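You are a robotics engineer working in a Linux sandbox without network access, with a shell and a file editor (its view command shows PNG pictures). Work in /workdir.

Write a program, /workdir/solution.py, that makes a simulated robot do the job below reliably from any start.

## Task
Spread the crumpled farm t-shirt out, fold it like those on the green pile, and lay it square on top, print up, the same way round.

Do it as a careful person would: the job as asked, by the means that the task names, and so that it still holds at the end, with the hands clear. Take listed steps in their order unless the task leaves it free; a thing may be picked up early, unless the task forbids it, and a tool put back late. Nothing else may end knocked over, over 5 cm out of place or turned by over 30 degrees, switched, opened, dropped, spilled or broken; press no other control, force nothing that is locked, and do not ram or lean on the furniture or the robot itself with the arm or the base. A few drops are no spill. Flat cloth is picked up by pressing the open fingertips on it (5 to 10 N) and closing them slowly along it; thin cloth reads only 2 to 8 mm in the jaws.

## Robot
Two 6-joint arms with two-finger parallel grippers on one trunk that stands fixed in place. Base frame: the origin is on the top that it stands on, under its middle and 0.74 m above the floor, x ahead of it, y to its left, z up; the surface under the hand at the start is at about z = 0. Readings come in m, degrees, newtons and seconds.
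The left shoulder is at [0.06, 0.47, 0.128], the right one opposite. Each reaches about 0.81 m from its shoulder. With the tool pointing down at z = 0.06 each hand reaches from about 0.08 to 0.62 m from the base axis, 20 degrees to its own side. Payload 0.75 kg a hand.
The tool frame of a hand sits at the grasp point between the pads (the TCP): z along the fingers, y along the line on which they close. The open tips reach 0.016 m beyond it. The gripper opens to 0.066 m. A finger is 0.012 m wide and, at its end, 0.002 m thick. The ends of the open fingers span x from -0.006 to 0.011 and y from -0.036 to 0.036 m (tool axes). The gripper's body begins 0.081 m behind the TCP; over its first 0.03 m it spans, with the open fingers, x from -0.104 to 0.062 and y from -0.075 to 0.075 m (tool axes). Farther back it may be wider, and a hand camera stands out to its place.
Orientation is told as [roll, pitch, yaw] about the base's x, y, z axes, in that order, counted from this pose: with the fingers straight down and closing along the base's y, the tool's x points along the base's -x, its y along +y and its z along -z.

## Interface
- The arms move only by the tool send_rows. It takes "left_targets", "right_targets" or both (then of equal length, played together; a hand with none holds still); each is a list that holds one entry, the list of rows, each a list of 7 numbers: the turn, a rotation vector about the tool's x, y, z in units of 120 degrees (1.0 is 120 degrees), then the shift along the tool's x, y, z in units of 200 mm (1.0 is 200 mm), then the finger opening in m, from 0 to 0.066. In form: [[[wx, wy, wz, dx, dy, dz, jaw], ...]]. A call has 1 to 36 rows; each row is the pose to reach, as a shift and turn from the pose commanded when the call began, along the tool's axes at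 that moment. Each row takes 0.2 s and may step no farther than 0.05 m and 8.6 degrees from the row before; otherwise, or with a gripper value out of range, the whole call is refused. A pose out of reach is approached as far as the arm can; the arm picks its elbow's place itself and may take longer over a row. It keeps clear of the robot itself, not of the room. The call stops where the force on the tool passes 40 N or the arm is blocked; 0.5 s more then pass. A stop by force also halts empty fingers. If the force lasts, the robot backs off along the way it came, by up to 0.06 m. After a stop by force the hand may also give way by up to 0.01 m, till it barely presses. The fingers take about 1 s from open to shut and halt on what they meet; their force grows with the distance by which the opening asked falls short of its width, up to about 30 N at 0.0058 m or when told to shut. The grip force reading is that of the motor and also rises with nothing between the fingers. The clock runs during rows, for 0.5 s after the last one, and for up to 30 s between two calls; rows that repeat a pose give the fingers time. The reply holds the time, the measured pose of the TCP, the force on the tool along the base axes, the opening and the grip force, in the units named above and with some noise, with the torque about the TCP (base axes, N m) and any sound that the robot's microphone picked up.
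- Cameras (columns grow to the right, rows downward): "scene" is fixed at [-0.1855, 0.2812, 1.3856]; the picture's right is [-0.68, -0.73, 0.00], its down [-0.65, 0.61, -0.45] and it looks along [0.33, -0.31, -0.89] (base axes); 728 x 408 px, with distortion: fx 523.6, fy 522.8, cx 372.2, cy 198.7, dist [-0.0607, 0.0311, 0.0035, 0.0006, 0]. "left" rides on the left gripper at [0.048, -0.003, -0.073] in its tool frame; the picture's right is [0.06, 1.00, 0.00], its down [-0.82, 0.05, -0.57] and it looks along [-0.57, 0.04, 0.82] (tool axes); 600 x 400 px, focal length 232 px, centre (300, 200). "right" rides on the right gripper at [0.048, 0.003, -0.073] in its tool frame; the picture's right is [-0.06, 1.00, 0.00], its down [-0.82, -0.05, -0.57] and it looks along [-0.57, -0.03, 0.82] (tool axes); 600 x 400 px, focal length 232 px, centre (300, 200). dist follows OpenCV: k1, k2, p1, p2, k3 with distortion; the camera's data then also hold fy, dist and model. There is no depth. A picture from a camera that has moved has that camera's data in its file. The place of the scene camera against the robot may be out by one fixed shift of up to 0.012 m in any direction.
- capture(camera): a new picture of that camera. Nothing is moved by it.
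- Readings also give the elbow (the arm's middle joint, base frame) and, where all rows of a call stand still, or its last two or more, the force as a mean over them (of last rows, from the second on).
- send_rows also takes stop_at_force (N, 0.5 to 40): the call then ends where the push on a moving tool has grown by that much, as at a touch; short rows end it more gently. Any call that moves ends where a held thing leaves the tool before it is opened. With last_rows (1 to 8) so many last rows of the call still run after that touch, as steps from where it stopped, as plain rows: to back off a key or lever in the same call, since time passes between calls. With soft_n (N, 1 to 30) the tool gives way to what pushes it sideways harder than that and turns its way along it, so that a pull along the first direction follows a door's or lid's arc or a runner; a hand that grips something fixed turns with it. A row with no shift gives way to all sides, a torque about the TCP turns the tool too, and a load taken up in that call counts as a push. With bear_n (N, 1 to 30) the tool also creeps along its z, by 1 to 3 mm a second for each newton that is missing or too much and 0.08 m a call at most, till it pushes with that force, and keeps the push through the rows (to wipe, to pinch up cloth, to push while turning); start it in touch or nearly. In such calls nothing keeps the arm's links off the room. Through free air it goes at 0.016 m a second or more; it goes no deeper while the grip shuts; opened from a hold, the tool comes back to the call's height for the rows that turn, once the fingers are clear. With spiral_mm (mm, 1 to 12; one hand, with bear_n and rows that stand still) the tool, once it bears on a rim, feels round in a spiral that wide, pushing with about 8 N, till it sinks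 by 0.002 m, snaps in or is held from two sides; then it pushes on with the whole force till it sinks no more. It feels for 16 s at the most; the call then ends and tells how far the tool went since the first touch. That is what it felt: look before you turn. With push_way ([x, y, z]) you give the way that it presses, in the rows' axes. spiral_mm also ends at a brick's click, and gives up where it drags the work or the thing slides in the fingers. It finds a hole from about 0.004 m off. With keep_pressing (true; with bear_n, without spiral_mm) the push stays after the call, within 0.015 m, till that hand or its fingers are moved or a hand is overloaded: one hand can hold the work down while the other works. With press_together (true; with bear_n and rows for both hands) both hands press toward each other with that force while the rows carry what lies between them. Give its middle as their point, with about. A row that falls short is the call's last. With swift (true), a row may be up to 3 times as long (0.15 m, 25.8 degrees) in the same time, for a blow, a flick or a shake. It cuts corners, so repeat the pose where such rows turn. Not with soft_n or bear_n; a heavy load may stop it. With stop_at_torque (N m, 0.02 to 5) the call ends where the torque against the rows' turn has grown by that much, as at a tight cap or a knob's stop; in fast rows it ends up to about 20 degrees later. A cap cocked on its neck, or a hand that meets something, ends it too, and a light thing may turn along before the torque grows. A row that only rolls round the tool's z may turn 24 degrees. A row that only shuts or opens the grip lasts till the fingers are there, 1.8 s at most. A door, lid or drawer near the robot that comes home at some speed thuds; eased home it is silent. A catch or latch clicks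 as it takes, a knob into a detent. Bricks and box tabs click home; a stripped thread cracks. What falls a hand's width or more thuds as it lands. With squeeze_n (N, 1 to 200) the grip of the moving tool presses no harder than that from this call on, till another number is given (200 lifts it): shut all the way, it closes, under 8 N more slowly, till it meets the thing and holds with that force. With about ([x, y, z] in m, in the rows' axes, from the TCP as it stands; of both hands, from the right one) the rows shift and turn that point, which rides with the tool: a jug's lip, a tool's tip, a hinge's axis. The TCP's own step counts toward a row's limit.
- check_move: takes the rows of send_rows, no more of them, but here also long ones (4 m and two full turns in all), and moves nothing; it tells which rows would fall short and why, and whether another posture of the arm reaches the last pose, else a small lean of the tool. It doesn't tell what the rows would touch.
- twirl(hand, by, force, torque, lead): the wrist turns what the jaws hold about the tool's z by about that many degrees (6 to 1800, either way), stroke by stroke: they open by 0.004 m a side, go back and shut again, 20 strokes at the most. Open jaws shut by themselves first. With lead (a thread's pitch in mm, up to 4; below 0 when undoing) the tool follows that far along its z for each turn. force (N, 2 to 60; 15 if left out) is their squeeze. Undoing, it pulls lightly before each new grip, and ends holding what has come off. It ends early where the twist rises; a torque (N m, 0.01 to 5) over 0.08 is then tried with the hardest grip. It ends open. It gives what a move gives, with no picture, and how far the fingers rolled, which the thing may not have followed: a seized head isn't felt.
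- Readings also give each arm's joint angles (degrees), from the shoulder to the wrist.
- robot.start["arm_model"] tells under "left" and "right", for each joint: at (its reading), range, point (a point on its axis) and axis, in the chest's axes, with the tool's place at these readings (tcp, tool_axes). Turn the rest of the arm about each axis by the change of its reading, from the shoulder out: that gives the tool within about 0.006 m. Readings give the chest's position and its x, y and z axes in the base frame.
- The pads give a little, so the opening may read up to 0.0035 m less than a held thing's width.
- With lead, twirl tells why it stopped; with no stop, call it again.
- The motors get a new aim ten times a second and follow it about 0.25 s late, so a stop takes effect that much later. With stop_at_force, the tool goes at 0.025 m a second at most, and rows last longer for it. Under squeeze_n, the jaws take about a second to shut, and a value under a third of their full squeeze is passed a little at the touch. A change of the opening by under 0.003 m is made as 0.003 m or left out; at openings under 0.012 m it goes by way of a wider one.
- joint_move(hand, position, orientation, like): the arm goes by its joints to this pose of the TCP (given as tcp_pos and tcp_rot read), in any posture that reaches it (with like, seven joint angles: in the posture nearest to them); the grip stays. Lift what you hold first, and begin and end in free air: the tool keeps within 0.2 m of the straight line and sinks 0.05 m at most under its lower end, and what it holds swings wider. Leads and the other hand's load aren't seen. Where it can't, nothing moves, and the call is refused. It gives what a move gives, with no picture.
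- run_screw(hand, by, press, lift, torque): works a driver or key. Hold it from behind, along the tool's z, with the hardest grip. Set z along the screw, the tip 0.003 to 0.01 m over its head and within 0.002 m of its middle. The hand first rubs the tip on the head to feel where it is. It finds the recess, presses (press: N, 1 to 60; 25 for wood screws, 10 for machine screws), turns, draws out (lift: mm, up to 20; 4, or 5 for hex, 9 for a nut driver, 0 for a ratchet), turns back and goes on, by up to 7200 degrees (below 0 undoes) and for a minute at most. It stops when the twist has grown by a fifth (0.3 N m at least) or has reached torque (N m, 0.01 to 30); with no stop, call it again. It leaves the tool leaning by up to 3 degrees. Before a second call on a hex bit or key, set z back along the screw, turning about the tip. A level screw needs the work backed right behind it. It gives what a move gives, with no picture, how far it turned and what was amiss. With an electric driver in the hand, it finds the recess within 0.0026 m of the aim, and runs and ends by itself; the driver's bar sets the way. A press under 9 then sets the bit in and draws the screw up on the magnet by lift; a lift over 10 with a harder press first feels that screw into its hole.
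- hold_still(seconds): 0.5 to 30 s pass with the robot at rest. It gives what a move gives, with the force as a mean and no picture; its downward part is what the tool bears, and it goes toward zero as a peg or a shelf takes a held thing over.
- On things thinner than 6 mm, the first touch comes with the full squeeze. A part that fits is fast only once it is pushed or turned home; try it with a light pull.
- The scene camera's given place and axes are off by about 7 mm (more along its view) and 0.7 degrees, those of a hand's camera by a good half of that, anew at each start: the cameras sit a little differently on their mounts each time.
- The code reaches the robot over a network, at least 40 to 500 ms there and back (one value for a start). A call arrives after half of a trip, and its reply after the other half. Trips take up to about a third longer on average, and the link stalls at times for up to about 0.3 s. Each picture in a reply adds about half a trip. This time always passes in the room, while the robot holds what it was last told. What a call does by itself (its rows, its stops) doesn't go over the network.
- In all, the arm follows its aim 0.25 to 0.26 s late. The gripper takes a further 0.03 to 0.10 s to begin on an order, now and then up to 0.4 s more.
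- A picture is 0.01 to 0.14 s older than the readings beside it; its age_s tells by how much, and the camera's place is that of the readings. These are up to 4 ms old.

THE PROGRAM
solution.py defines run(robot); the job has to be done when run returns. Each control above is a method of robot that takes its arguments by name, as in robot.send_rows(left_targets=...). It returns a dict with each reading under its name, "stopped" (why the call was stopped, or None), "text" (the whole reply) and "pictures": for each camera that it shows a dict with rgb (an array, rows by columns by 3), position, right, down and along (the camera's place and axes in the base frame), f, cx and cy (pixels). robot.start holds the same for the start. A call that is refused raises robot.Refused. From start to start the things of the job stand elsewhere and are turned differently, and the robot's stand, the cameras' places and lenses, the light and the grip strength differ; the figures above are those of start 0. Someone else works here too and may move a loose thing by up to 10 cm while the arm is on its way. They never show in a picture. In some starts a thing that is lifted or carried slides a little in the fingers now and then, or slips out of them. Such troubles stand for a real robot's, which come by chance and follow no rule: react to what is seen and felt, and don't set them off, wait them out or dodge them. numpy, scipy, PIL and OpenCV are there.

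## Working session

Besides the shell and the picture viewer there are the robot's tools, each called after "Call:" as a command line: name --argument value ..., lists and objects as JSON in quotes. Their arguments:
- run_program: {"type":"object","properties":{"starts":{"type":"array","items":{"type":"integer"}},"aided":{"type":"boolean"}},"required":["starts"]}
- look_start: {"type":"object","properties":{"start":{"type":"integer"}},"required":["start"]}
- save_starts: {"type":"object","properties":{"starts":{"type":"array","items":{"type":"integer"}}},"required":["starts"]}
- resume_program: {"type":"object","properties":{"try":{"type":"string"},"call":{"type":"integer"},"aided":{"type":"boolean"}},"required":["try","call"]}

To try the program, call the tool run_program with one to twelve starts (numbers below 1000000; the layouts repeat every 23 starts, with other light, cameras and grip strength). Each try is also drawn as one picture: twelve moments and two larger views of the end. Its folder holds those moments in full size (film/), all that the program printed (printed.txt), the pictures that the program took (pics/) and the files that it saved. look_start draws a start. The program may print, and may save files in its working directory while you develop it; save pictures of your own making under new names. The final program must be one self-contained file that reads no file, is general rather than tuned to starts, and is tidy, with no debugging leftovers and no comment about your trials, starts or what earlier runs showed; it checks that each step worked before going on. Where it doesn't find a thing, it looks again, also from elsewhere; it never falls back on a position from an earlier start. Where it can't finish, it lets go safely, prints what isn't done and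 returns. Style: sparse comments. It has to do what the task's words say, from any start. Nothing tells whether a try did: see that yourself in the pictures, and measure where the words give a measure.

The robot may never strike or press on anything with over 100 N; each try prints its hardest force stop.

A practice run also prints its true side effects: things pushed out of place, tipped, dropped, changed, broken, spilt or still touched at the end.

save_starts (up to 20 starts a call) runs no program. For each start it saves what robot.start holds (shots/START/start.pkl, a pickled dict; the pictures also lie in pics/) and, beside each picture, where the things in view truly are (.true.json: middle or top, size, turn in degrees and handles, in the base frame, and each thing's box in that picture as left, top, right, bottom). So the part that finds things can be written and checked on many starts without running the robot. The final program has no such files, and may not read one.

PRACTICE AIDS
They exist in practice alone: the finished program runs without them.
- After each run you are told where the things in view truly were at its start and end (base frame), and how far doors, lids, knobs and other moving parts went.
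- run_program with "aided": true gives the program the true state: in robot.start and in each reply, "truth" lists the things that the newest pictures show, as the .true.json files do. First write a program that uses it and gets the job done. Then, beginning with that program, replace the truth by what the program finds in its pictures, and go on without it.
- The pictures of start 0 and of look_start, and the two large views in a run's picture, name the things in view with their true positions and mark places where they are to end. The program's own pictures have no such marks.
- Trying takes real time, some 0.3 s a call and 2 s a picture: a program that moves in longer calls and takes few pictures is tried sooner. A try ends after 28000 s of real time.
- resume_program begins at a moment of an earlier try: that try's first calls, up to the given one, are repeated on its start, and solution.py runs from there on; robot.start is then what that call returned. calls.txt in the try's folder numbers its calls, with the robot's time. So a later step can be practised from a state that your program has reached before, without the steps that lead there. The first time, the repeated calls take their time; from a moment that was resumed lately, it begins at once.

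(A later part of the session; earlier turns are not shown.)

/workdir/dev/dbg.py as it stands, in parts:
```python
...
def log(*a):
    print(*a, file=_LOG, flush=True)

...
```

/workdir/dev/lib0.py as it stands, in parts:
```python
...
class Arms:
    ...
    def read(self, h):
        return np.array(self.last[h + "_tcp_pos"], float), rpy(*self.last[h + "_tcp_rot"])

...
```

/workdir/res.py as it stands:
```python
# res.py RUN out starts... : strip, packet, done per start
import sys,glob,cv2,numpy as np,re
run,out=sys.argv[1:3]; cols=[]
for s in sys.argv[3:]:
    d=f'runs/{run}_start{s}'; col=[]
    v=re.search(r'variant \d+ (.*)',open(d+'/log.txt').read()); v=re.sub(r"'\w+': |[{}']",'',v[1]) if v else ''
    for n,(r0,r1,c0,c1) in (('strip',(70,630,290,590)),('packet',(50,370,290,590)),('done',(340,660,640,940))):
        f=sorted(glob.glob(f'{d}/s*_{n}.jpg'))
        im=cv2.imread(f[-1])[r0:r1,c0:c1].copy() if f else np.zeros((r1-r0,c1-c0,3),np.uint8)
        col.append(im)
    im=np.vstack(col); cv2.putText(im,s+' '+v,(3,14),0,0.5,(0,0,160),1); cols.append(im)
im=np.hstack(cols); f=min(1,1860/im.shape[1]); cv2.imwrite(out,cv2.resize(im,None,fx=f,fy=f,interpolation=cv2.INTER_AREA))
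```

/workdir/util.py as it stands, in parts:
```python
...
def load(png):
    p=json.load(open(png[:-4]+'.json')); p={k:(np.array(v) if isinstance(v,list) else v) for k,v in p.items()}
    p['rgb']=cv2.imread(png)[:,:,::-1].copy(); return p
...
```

View /workdir/v/a.jpg

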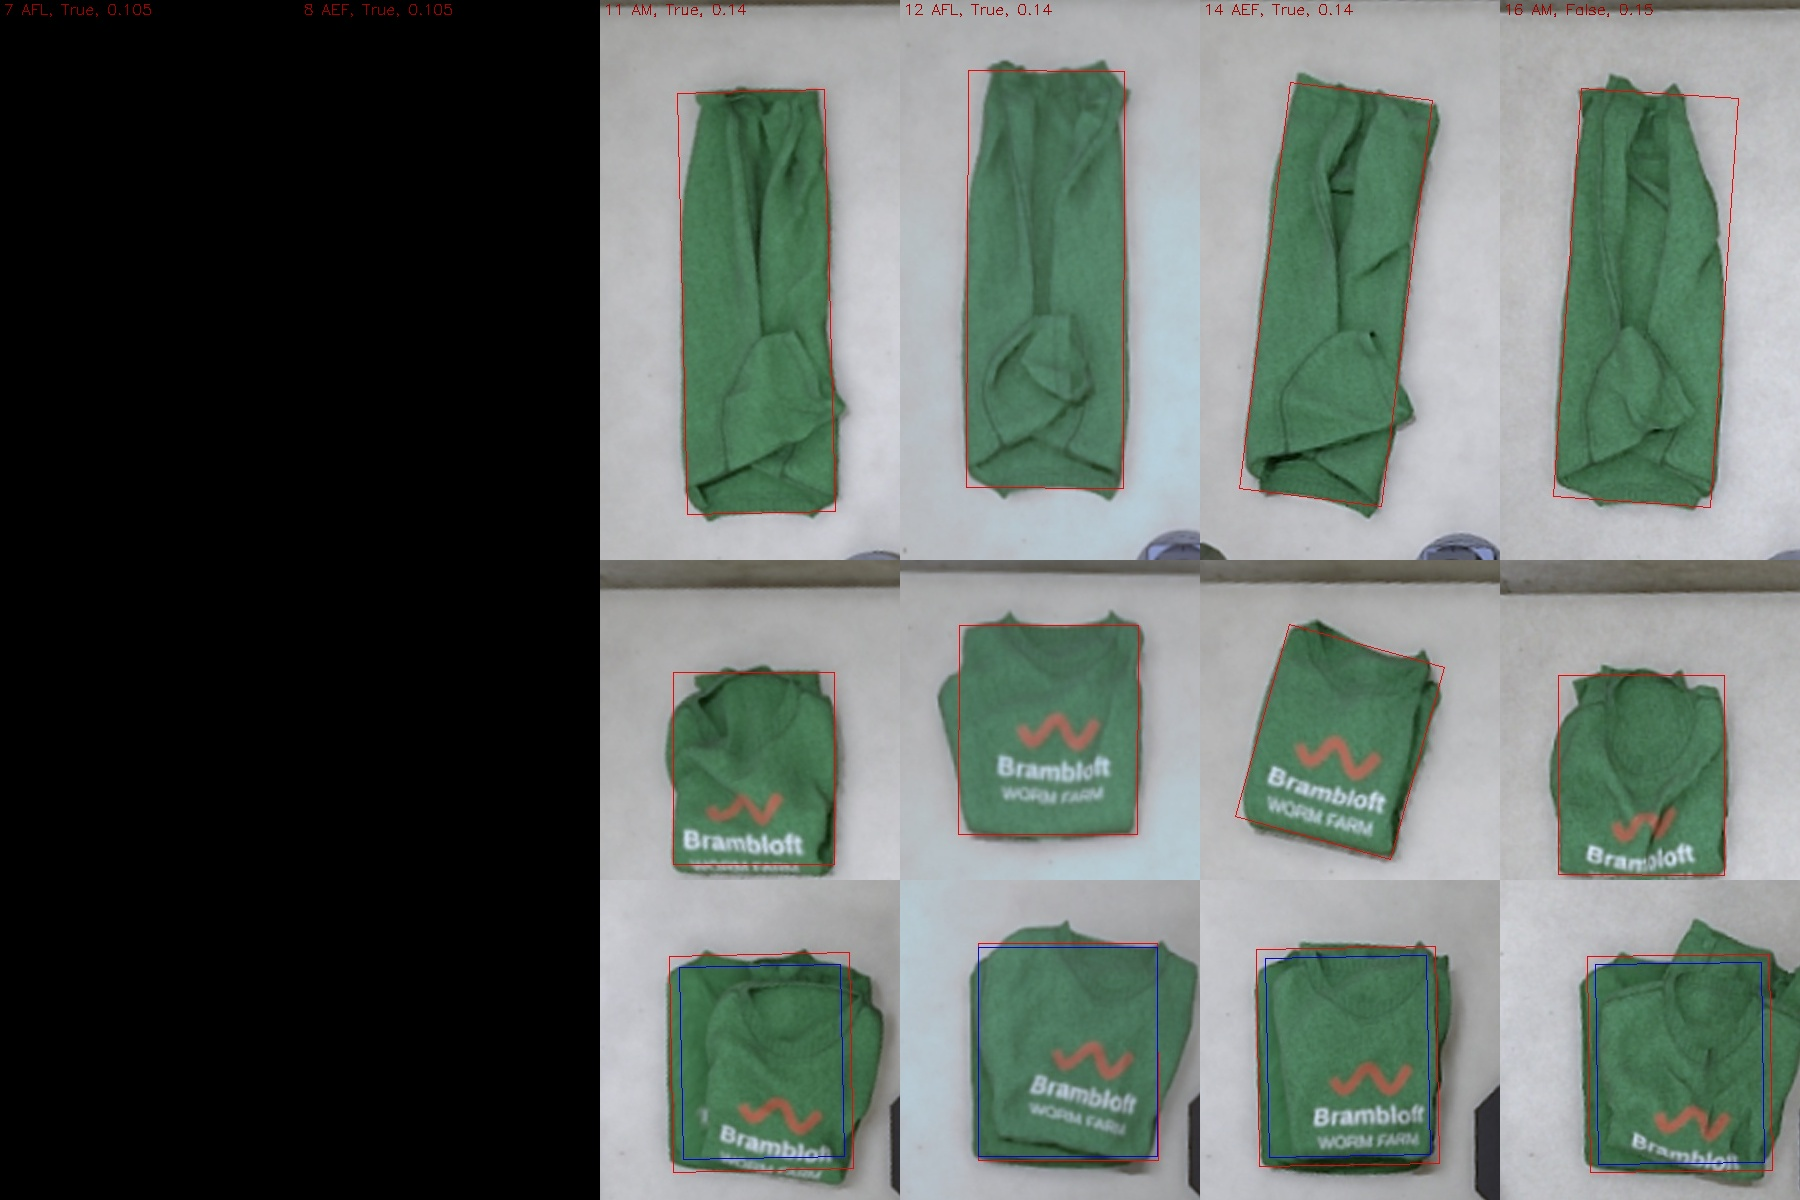

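View /workdir/v/b.jpg

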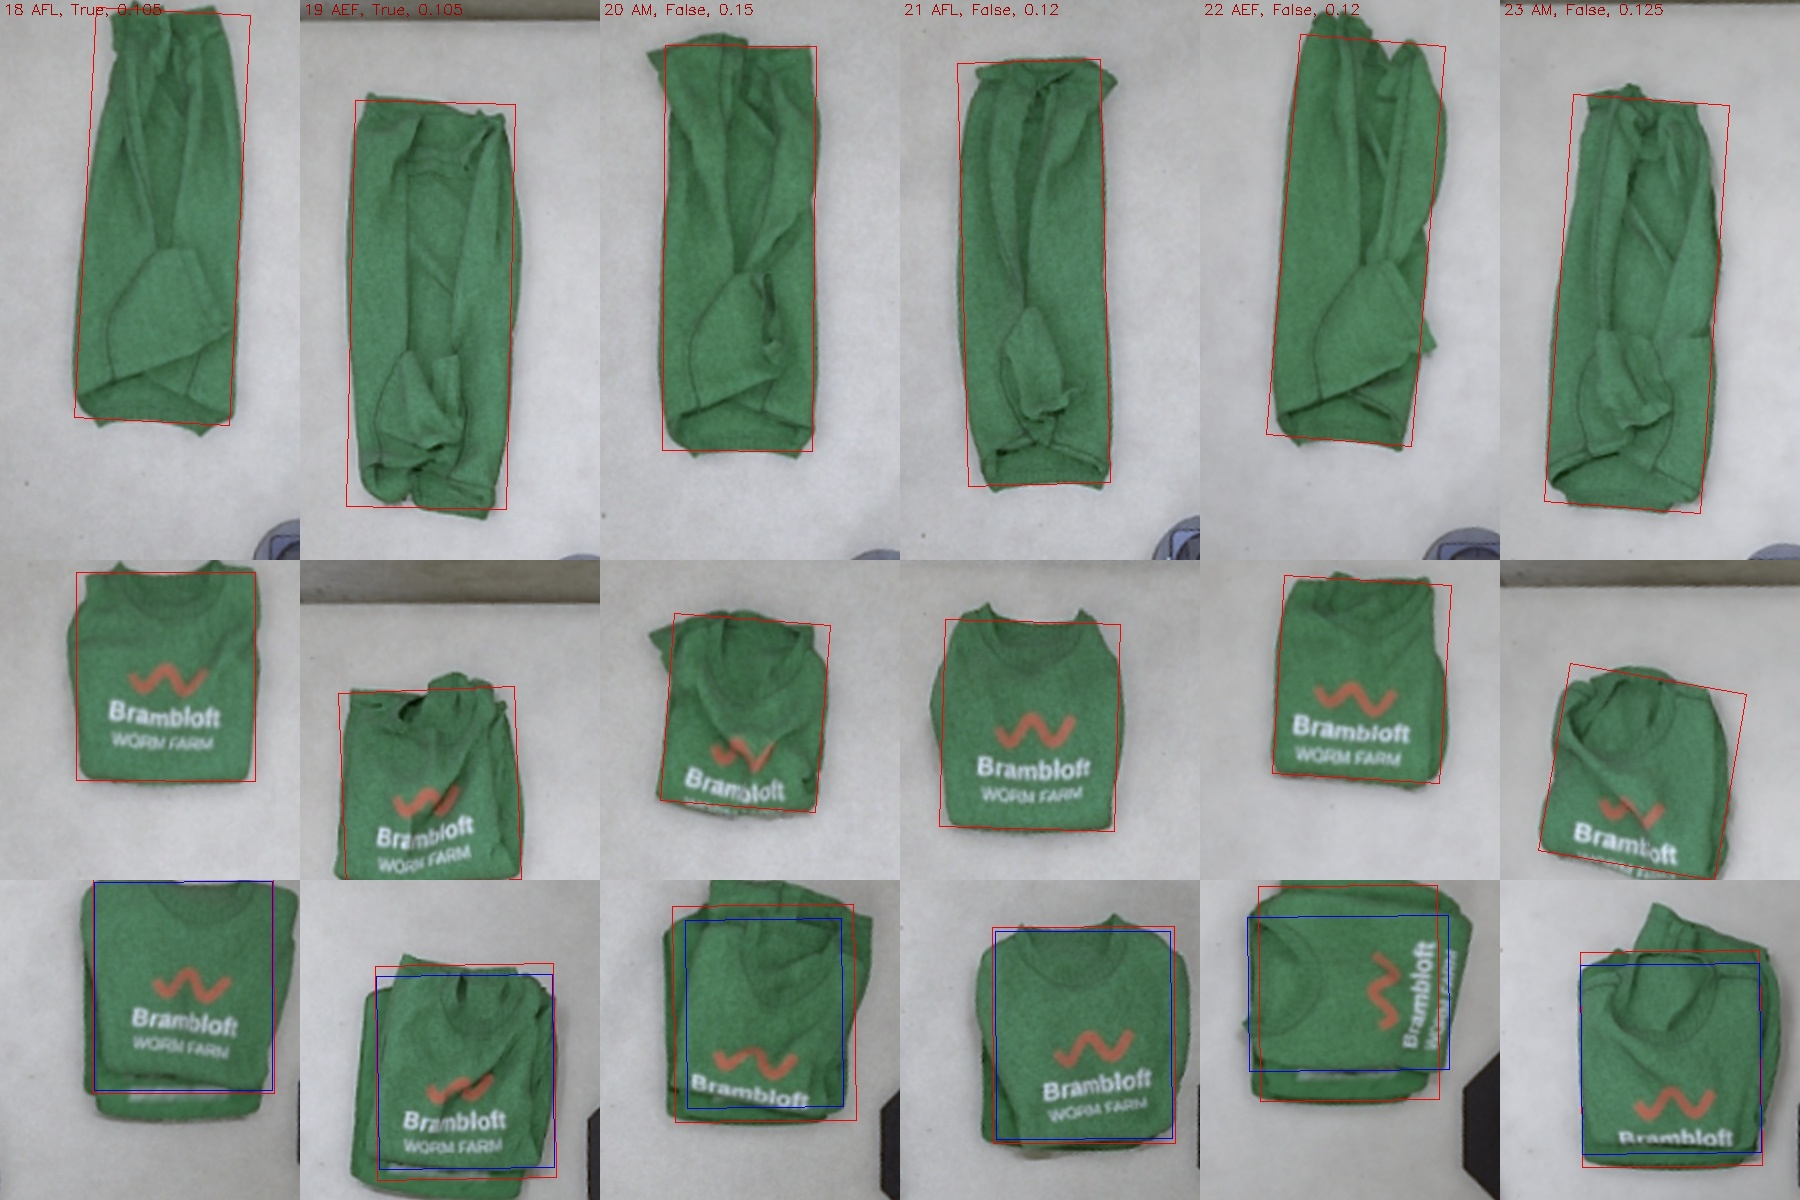

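```bash
cd /workdir; python3 - <<'E'
import json,re,glob
r=json.load(open('runs/015_start14/recs.json'))
print(json.dumps(r[-1]['truth'],indent=0).replace('\n','')[:2500])
for run,sts in (('015',[11,12,14,16,18,19,20,21,22,23]),):
  for s in sts:
    d=f'runs/{run}_start{s}'; R={x['n']:x for x in json.load(open(d+'/recs.json'))}
    L=open(d+'/log.txt').read().split('\n')
    for i,l in enumerate(L):
        if l.startswith(('PACKET','   SEEN done')):
            n=int(L[i-1].split()[0][1:]); t=[t for t in R[n]['truth'] if t['name']=='green farm t-shirt'][0]
            print(s,l[:60],{k:v for k,v in t.items() if k in('centre','size','turn','turn_deg','top_z','lies_open','neck')})
E
```

```text
[{"name": "green farm t-shirt","centre": [0.141,-0.244,0.058],"corners": [[0.049,-0.314,0.047],[0.247,-0.334,0.045],[0.26,-0.183,0.043],[0.047,-0.174,0.054]],"top_z": 0.083,"own_corners": [[0.252,-0.228,0.059],[0.241,-0.265,0.055],[0.165,-0.209,0.059],[0.172,-0.287,0.054]],"lies_open": 0.24,"neck": [0.239,-0.249,0.06]},{"name": "castings tin","centre": [0.552,-0.46,0.37],"size": [0.058,0.058,0.06],"yaw": -82.0,"tilt": 0,"foot_top_z": [0.34,0.4]},{"name": "castings tin","centre": [0.544,-0.388,0.37],"size": [0.058,0.058,0.06],"yaw": -83.0,"tilt": 0,"foot_top_z": [0.34,0.4]},{"name": "folded green t-shirt","centre": [0.152,-0.233,0.031],"size": [0.189,0.229,0.021],"yaw": -89.0,"tilt": 0,"foot_top_z": [0.021,0.042]},{"name": "folded green t-shirt","centre": [0.151,-0.23,0.01],"size": [0.189,0.229,0.021],"yaw": -91.0,"tilt": 0,"foot_top_z": [-0.002,0.022]},{"name": "castings tin","centre": [0.551,-0.316,0.37],"size": [0.058,0.058,0.06],"yaw": -94.0,"tilt": 0,"foot_top_z": [0.34,0.4]},{"name": "castings tin","centre": [0.545,-0.244,0.37],"size": [0.058,0.058,0.06],"yaw": -99.0,"tilt":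 0,"foot_top_z": [0.34,0.4]},{"name": "castings tin","centre": [0.551,-0.172,0.37],"size": [0.058,0.058,0.06],"yaw": -91.0,"tilt": 0,"foot_top_z": [0.34,0.4]}]
11 PACKET [0.403 0.137] 0.1 [0.192 0.161] -0.096 0.098 {'centre': [0.388, 0.115, 0.02], 'top_z': 0.061, 'lies_open': 0.22, 'neck': [0.495, 0.119, 0.039]}
11    SEEN done [-0.009 -0.021] [array([ 0.008, -0.002,  0.008] {'centre': [0.124, -0.26, 0.057], 'top_z': 0.089, 'lies_open': 0.23, 'neck': [0.219, -0.271, 0.079]}
12 PACKET [0.442 0.142] -0.2 [0.209 0.179] -0.107 0.105 {'centre': [0.424, 0.14, 0.017], 'top_z': 0.05, 'lies_open': 0.27, 'neck': [0.539, 0.126, 0.002]}
12    SEEN done [-0.    -0.015] [array([ 0.003, -0.   ,  0.01 ] {'centre': [0.15, -0.247, 0.056], 'top_z': 0.081, 'lies_open': 0.28, 'neck': [0.257, -0.275, 0.043]}
14 PACKET [0.43  0.151] -15.7 [0.199 0.161] -0.101 0.102 {'centre': [0.418, 0.125, 0.019], 'top_z': 0.046, 'lies_open': 0.21, 'neck': [0.515, 0.09, 0.018]}
14    SEEN done [-0.003 -0.017] [array([0.007, 0.004, 0.01 ]),  {'centre': [0.141, -0.244, 0.058], 'top_z': 0.083, 'lies_open': 0.24, 'neck': [0.239, -0.249, 0.06]}
16 PACKET [0.397 0.15 ] -0.1 [0.199 0.166] -0.104 0.104 {'centre': [0.389, 0.154, 0.02], 'top_z': 0.06, 'lies_open': 0.23, 'neck': [0.5, 0.143, 0.035]}
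16    SEEN done [-0.005 -0.008] [array([-0.004,  0.007,  0.009] {'centre': [0.138, -0.255, 0.056], 'top_z': 0.086, 'lies_open': 0.27, 'neck': [0.23, -0.268, 0.064]}
18 PACKET [0.495 0.125] -0.1 [0.208 0.179] -0.106 0.107 {'centre': [0.465, 0.145, 0.017], 'top_z': 0.047, 'lies_open': 0.26, 'neck': [0.577, 0.136, 0.002]}
18    SEEN done [ 0.007 -0.007] [array([0.003, 0.002, 0.006]),  {'centre': [0.203, -0.237, 0.055], 'top_z': 0.078, 'lies_open': 0.27, 'neck': [0.303, -0.248, 0.025]}
19 PACKET [0.385 0.161] 2.2 [0.193 0.175] -0.099 0.106 {'centre': [0.396, 0.159, 0.016], 'top_z': 0.053, 'lies_open': 0.24, 'neck': [0.498, 0.154, 0.027]}
19    SEEN done [0.002 0.004] [array([0.007, 0.006, 0.009]), ar {'centre': [0.145, -0.226, 0.056], 'top_z': 0.088, 'lies_open': 0.25, 'neck': [0.247, -0.24, 0.055]}
20 PACKET [0.459 0.146] -4.5 [0.188 0.156] -0.096 0.098 {'centre': [0.446, 0.139, 0.02], 'top_z': 0.065, 'lies_open': 0.22, 'neck': [0.557, 0.123, 0.024]}
20    SEEN done [-0.004  0.006] [array([0.002, 0.002, 0.007]),  {'centre': [0.195, -0.235, 0.057], 'top_z': 0.09, 'lies_open': 0.26, 'neck': [0.286, -0.254, 0.065]}
21 PACKET [0.447 0.161] -1.7 [0.207 0.175] -0.105 0.107 {'centre': [0.413, 0.175, 0.017], 'top_z': 0.047, 'lies_open': 0.25, 'neck': [0.527, 0.168, 0.002]}
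21    SEEN done [-0.002 -0.005] [array([ 0.01 , -0.007,  0.006] {'centre': [0.14, -0.235, 0.057], 'top_z': 0.085, 'lies_open': 0.27, 'neck': [0.252, -0.217, 0.043]}
22 PACKET [0.492 0.129] -3.5 [0.199 0.167] -0.102 0.102 {'centre': [0.461, 0.114, 0.019], 'top_z': 0.048, 'lies_open': 0.22, 'neck': [0.569, 0.095, 0.025]}
22    SEEN done [-0.008 -0.005] [array([0.01 , 0.003, 0.011]),  {'centre': [0.208, -0.251, 0.056], 'top_z': 0.085, 'lies_open': 0.27, 'neck': [0.213, -0.134, 0.059]}
23 PACKET [0.4   0.149] -9.8 [0.189 0.179] -0.096 0.101 {'centre': [0.387, 0.15, 0.019], 'top_z': 0.066, 'lies_open': 0.23, 'neck': [0.487, 0.145, 0.022]}
23    SEEN done [-0.002 -0.006] [array([0.003, 0.004, 0.008]),  {'centre': [0.152, -0.239, 0.056], 'top_z': 0.091, 'lies_open': 0.28, 'neck': [0.244, -0.223, 0.081]}
```

```bash
cd /workdir; python3 - <<'E'
from PIL import Image
im=Image.open('runs/015_start14/film.png'); print(im.size)
w,h=im.size
im.crop((0,int(h*0.55),w,h)).save('v/c.png')
E
```

```text
(1280, 1000)
```

View /workdir/v/c.png

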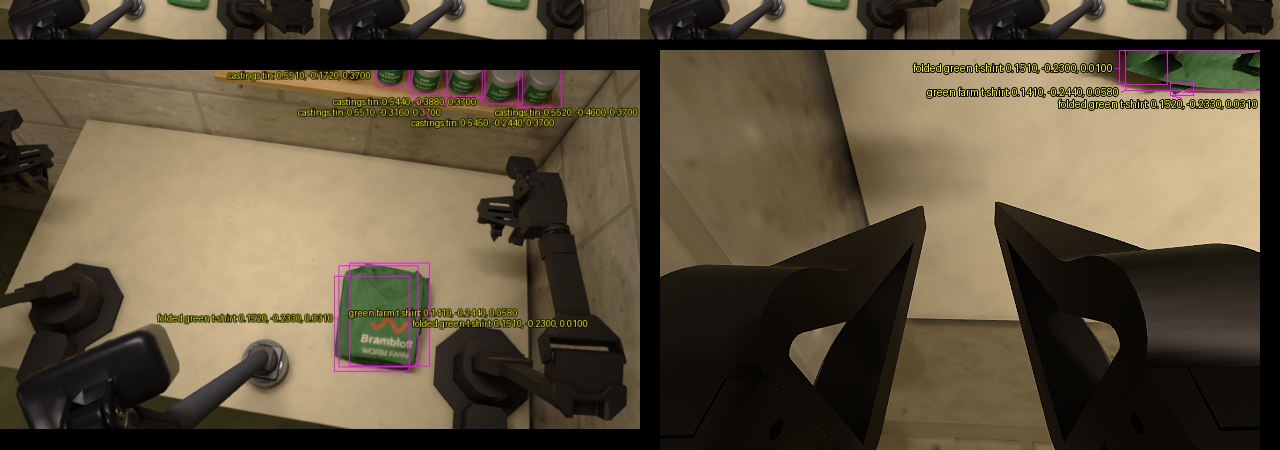

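```bash
cd /workdir; python3 - <<'E'
import cv2,glob,numpy as np
rows=[]
for n,(r0,r1) in (('slid',(100,660)),('short',(300,660)),('there',(340,660))):
    row=[]
    for s in (11,12,14,16,18,21):
        f=sorted(glob.glob(f'runs/015_start{s}/s*_{n}.jpg'))[-1]
        im=cv2.imread(f)[r0:r1,640:940].copy(); cv2.putText(im,f'{s} {n}',(3,14),0,0.5,(0,0,200),1); row.append(im)
    rows.append(np.hstack(row))
cv2.imwrite('v/a.jpg',np.vstack(rows))
E
for s in 12 21; do echo; grep -A60 "^PILE" runs/015_start$s/log.txt | grep -v "pic " | cut -c1-330 | tail -22; done
```

```text
PILE [ 0.15  -0.227] 0.0 [0.217 0.18 ]
   grip right [0.359, 0.061, 0.018, -0.34, 12.294, 6.697, 0.0] 0.019
#142 send_rows t=357.3 wall=1722 stop=None [] | r p=[0.3553, 0.0625, 0.0632] r=[13.8, 0.3, -0.1] F=[-3.9, -7.3, -1.7] w=0.0422 g=0.0 
   sight right [-0.005  0.001] [-0.006 -0.004] 0.87 978.0
#144 send_rows t=359.6 wall=1727 stop=None [] | r p=[0.3494, 0.0551, 0.0201] r=[13.8, 0.5, -0.8] F=[3.7, 5.3, 1.1] w=0.0424 g=0.4 
#145 send_rows t=363.7 wall=1754 stop=None ['bear_n', 'push_way', 'squeeze_n'] | r p=[0.3517, 0.0782, 0.0203] r=[15.1, 0.1, -0.5] F=[-2.4, -5.8, 7.2] w=0.0038 g=21.0 
#146 send_rows t=365.2 wall=1766 stop=None [] | r p=[0.3485, 0.0772, 0.02] r=[29.0, -6.6, -2.3] F=[2.8, 1.9, 6.5] w=0.0036 g=21.4 
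   grip left [0.36, 0.224, 0.018, -0.34, 9.192, -10.56, 0.0] 0.056
#147 send_rows t=368.0 wall=1786 stop=None [] | l p=[0.3513, 0.2188, 0.0724] r=[-13.8, 0.1, -0.3] F=[-1.1, 2.0, 0.4] w=0.0424 g=0.0 
   sight left [-0.009 -0.011] [-0.008 -0.008] 0.93 944.0
#149 send_rows t=370.8 wall=1804 stop=None [] | l p=[0.3459, 0.2071, 0.038] r=[-14.3, 0.3, 0.0] F=[1.8, 0.1, 1.5] w=0.0424 g=0.1 
#150 send_rows t=374.8 wall=1837 stop=None ['bear_n', 'push_way', 'squeeze_n'] | l p=[0.3473, 0.1883, 0.0206] r=[-14.6, 0.7, 0.4] F=[-1.5, 3.5, 7.6] w=0.0042 g=21.2 
#151 send_rows t=379.8 wall=1874 stop=None [] | l p=[0.3449, -0.1724, 0.0347] r=[-38.3, -15.2, 5.1] F=[-4.6, 9.6, 0.2] w=0.004 g=21.2 | r p=[0.3479, -0.2891, 0.031] r=[9.0, -12.2, -1.0] F=[3.1, 2.1, -0.7] w=0.0036 g=21.1 
   SEEN slid [-0.014  0.005] [array([-0.005, -0.007,  0.011]), array([-0.001, -0.007,  0.015])]
#153 send_rows t=382.8 wall=1897 stop=None ['swift'] | l p=[0.0911, -0.1801, 0.0749] r=[-48.2, -2.3, 0.5] F=[0.3, -4.1, -0.3] w=0.004 g=21.1 | r p=[0.0949, -0.2911, 0.0794] r=[-12.9, 20.8, -1.9] F=[0.9, 1.2, 1.3] w=0.0036 g=20.8 
   SEEN short [0. 0.] [array([-0.002, -0.002,  0.021]), array([ 0.   , -0.008,  0.006])]
#155 send_rows t=385.6 wall=1918 stop=None [] | l p=[0.0732, -0.177, 0.0658] r=[-49.0, -1.1, 0.6] F=[1.5, 2.9, 0.3] w=0.004 g=21.3 | r p=[0.0718, -0.293, 0.0649] r=[-10.0, 12.7, -1.2] F=[3.1, 2.4, 3.0] w=0.0036 g=21.4 
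   SEEN there [0. 0.] [array([-0.009, -0.006,  0.015]), array([-0.002, -0.007,  0.009])]
#157 send_rows t=389.0 wall=1953 stop=None [] | l p=[0.0701, -0.1596, 0.0664] r=[-48.7, -1.0, 0.4] F=[1.5, -7.7, 0.0] w=0.03 g=0.0 | r p=[0.0688, -0.2999, 0.0718] r=[-11.1, 12.7, -0.8] F=[0.5, 0.4, -2.7] w=0.0304 g=0.1 
#158 send_rows t=391.3 wall=1963 stop=None [] | l p=[0.1256, -0.1016, 0.1449] r=[-44.7, -4.7, 1.7] F=[1.2, -6.6, -0.7] w=0.0304 g=0.1 | r p=[0.1672, -0.3004, 0.1371] r=[-10.3, 20.9, -1.9] F=[-1.6, -2.5, -0.6] w=0.0304 g=0.1 
#159 send_rows t=395.8 wall=1966 stop=None [] | l p=[0.2675, 0.5501, 0.1896] r=[-0.7, 0.7, 20.2] F=[-3.2, -1.4, -2.3] w=0.0304 g=0.1 | r p=[0.3053, -0.4501, 0.1812] r=[1.3, 1.0, 4.8] F=[-2.6, 0.5, -1.6] w=0.0304 g=0.0 
   SEEN done [-0.    -0.015] [array([ 0.003, -0.   ,  0.01 ]), array([0.005, 0.   , 0.019])]

PILE [ 0.167 -0.243] 0.3 [0.217 0.182]
   grip right [0.363, 0.085, 0.018, -1.669, 16.074, -1.271, 0.0] 0.018
#123 send_rows t=261.0 wall=1542 stop=None [] | r p=[0.3421, 0.0783, 0.0642] r=[12.4, -8.0, -2.1] F=[-5.8, -9.0, -1.3] w=0.0415 g=0.0 
   sight right [-0.021  0.001] [-0.006  0.006] 0.91 834.0
#125 send_rows t=262.8 wall=1547 stop=None [] | r p=[0.3358, 0.0911, 0.0335] r=[13.4, -8.2, -2.5] F=[0.2, 0.1, 1.4] w=0.0415 g=0.1 
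#126 send_rows t=266.5 wall=1580 stop=None ['bear_n', 'push_way', 'squeeze_n'] | r p=[0.3397, 0.1135, 0.0211] r=[14.5, -8.6, -2.5] F=[1.7, 1.9, 7.9] w=0.006 g=29.4 
#127 send_rows t=267.6 wall=1592 stop=None [] | r p=[0.3406, 0.1088, 0.0192] r=[25.0, -12.9, -4.7] F=[3.7, 4.9, 6.2] w=0.006 g=28.0 
   grip left [0.367, 0.241, 0.018, -1.669, 7.832, -11.604, 0.0] 0.056
#128 send_rows t=270.5 wall=1619 stop=None [] | l p=[0.3402, 0.277, 0.082] r=[-13.5, -1.0, -1.8] F=[0.4, -0.3, 2.0] w=0.0432 g=0.0 
   sight left [-0.022  0.024] [-0.008 -0.026] 0.95 562.0
#130 send_rows t=272.1 wall=1633 stop=None [] | l p=[0.3386, 0.2438, 0.0431] r=[-13.5, 0.2, -1.4] F=[0.2, -0.2, 1.0] w=0.0432 g=0.1 
#131 send_rows t=275.8 wall=1667 stop=None ['bear_n', 'push_way', 'squeeze_n'] | l p=[0.3393, 0.2244, 0.0235] r=[-13.5, 0.7, -1.6] F=[-0.6, 4.6, 7.5] w=0.005 g=31.5 
#132 send_rows t=280.4 wall=1715 stop=None [] | l p=[0.3162, -0.1662, 0.0309] r=[-38.4, -15.1, 5.0] F=[-3.2, 5.6, 0.9] w=0.0046 g=29.8 | r p=[0.3262, -0.2992, 0.039] r=[7.8, -12.5, -0.4] F=[3.0, 2.9, -1.2] w=0.0058 g=27.8 
   SEEN slid [-0.01   0.001] [array([ 0.007, -0.015,  0.015]), array([0.   , 0.001, 0.007])]
#134 send_rows t=284.3 wall=1749 stop=None [] | l p=[0.0889, -0.1718, 0.0777] r=[-48.4, -2.9, 1.3] F=[0.0, -4.5, 0.3] w=0.0046 g=28.9 | r p=[0.0972, -0.301, 0.0822] r=[-10.5, 19.2, -2.0] F=[0.7, 2.2, 2.3] w=0.0058 g=27.6 
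   SEEN short [-0.007  0.007] [array([ 0.001, -0.011,  0.018]), array([-0.004,  0.001,  0.003])]
#136 send_rows t=286.2 wall=1770 stop=None [] | l p=[0.0676, -0.1708, 0.0682] r=[-49.2, -1.4, 0.9] F=[2.0, 1.1, 0.7] w=0.0046 g=28.9 | r p=[0.0728, -0.3014, 0.0688] r=[-11.2, 17.8, -1.9] F=[4.2, 1.9, 6.9] w=0.0058 g=27.7 
   SEEN there [-0.005  0.007] [array([-0.003, -0.012,  0.013]), array([-0.004,  0.001,  0.005])]
#138 send_rows t=288.9 wall=1802 stop=None [] | l p=[0.064, -0.1534, 0.0627] r=[-48.1, -1.4, 0.6] F=[0.7, -5.9, 0.8] w=0.0295 g=0.1 | r p=[0.0691, -0.307, 0.0772] r=[-12.6, 18.1, -2.2] F=[0.0, -0.4, -2.8] w=0.0298 g=0.1 
#139 send_rows t=290.7 wall=1812 stop=None [] | l p=[0.1158, -0.0964, 0.1392] r=[-43.9, -5.1, 1.9] F=[-0.4, -5.2, -0.3] w=0.0298 g=0.0 | r p=[0.1649, -0.3063, 0.144] r=[-4.8, 23.4, -0.9] F=[-1.8, -1.7, -2.3] w=0.0298 g=0.1 
#140 send_rows t=295.4 wall=1816 stop=None [] | l p=[0.2602, 0.5574, 0.1944] r=[-0.4, -0.4, 20.0] F=[-2.3, -0.9, -1.1] w=0.0298 g=0.0 | r p=[0.3059, -0.4501, 0.1949] r=[-0.2, 4.5, 4.9] F=[-2.8, 0.9, -1.8] w=0.0298 g=0.0 
   SEEN done [-0.002 -0.005] [array([ 0.01 , -0.007,  0.006]), array([0.004, 0.   , 0.005])]
```

View /workdir/v/a.jpg

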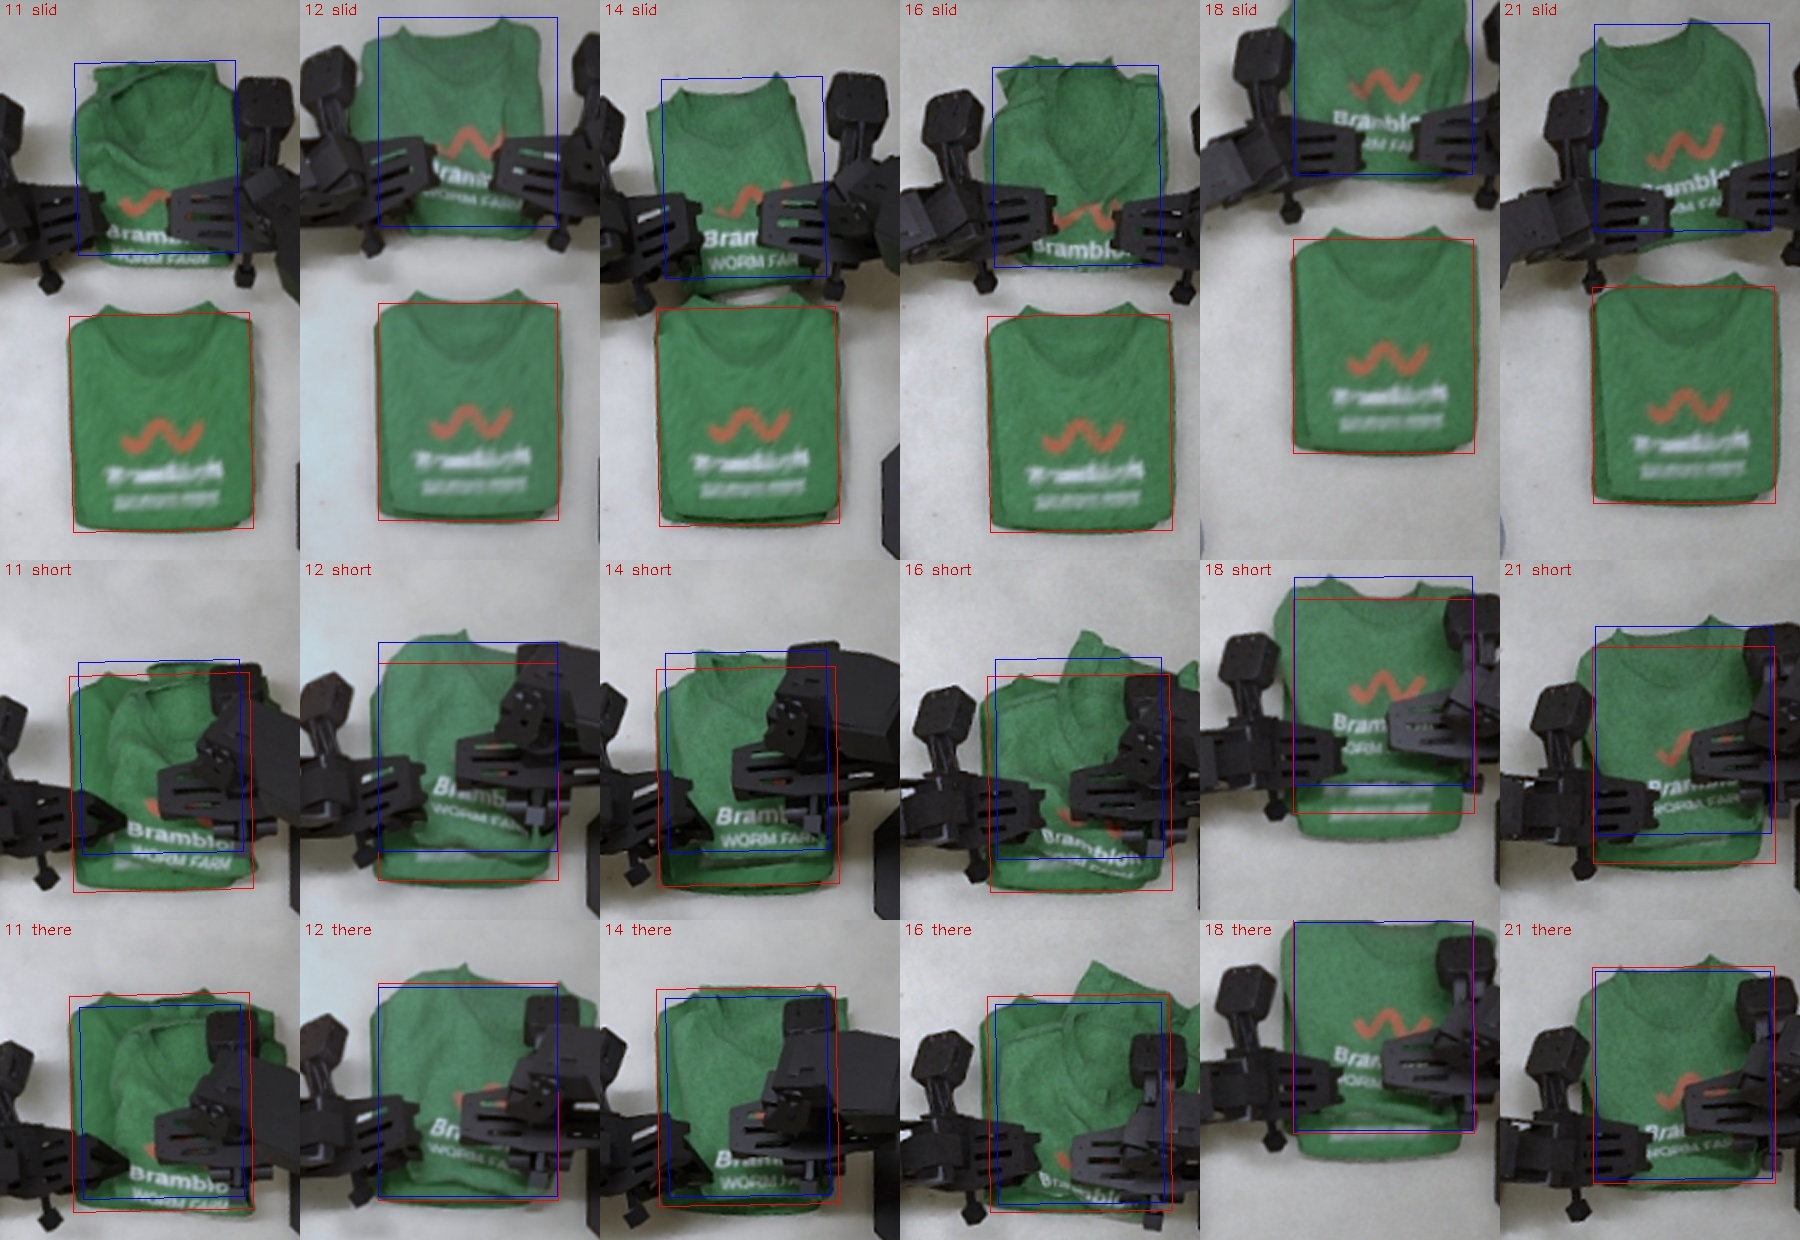

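```bash
cd /workdir; grep -H "^variant" runs/014_start*/log.txt | cut -c1-120; python3 res.py 014 v/a.jpg $(grep -l "^variant.*\(AEF\|AFL\)" runs/014_start*/log.txt | sed 's/.*start\([0-9]*\).*/\1/') 15
```

```text
runs/014_start0/log.txt:variant 0 {'kind': 'AFL', 'fast': False, 'high': 0.125, 'pull': 0.025}
runs/014_start1/log.txt:variant 1 {'kind': 'AEF', 'fast': False, 'high': 0.15, 'pull': 0.025}
runs/014_start10/log.txt:variant 8 {'kind': 'ALS', 'fast': False, 'high': 0.18, 'pull': 0.045}
runs/014_start13/log.txt:variant 9 {'kind': 'AT', 'fast': False, 'high': 0.125, 'pull': 0.045}
runs/014_start15/log.txt:variant 10 {'kind': 'BM', 'fast': True, 'high': 0.15, 'pull': 0.045}
runs/014_start17/log.txt:variant 11 {'kind': 'AFL', 'fast': False, 'high': 0.18, 'pull': 0.045}
runs/014_start2/log.txt:variant 2 {'kind': 'BE', 'fast': False, 'high': 0.18, 'pull': 0.025}
runs/014_start3/log.txt:variant 3 {'kind': 'AT', 'fast': False, 'high': 0.125, 'pull': 0.025}
runs/014_start4/log.txt:variant 4 {'kind': 'BM', 'fast': False, 'high': 0.15, 'pull': 0.025}
runs/014_start5/log.txt:variant 5 {'kind': 'AFL', 'fast': False, 'high': 0.18, 'pull': 0.025}
runs/014_start6/log.txt:variant 6 {'kind': 'AEF', 'fast': False, 'high': 0.125, 'pull': 0.045}
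runs/014_start9/log.txt:variant 7 {'kind': 'BE', 'fast': True, 'high': 0.15, 'pull': 0.045}
```

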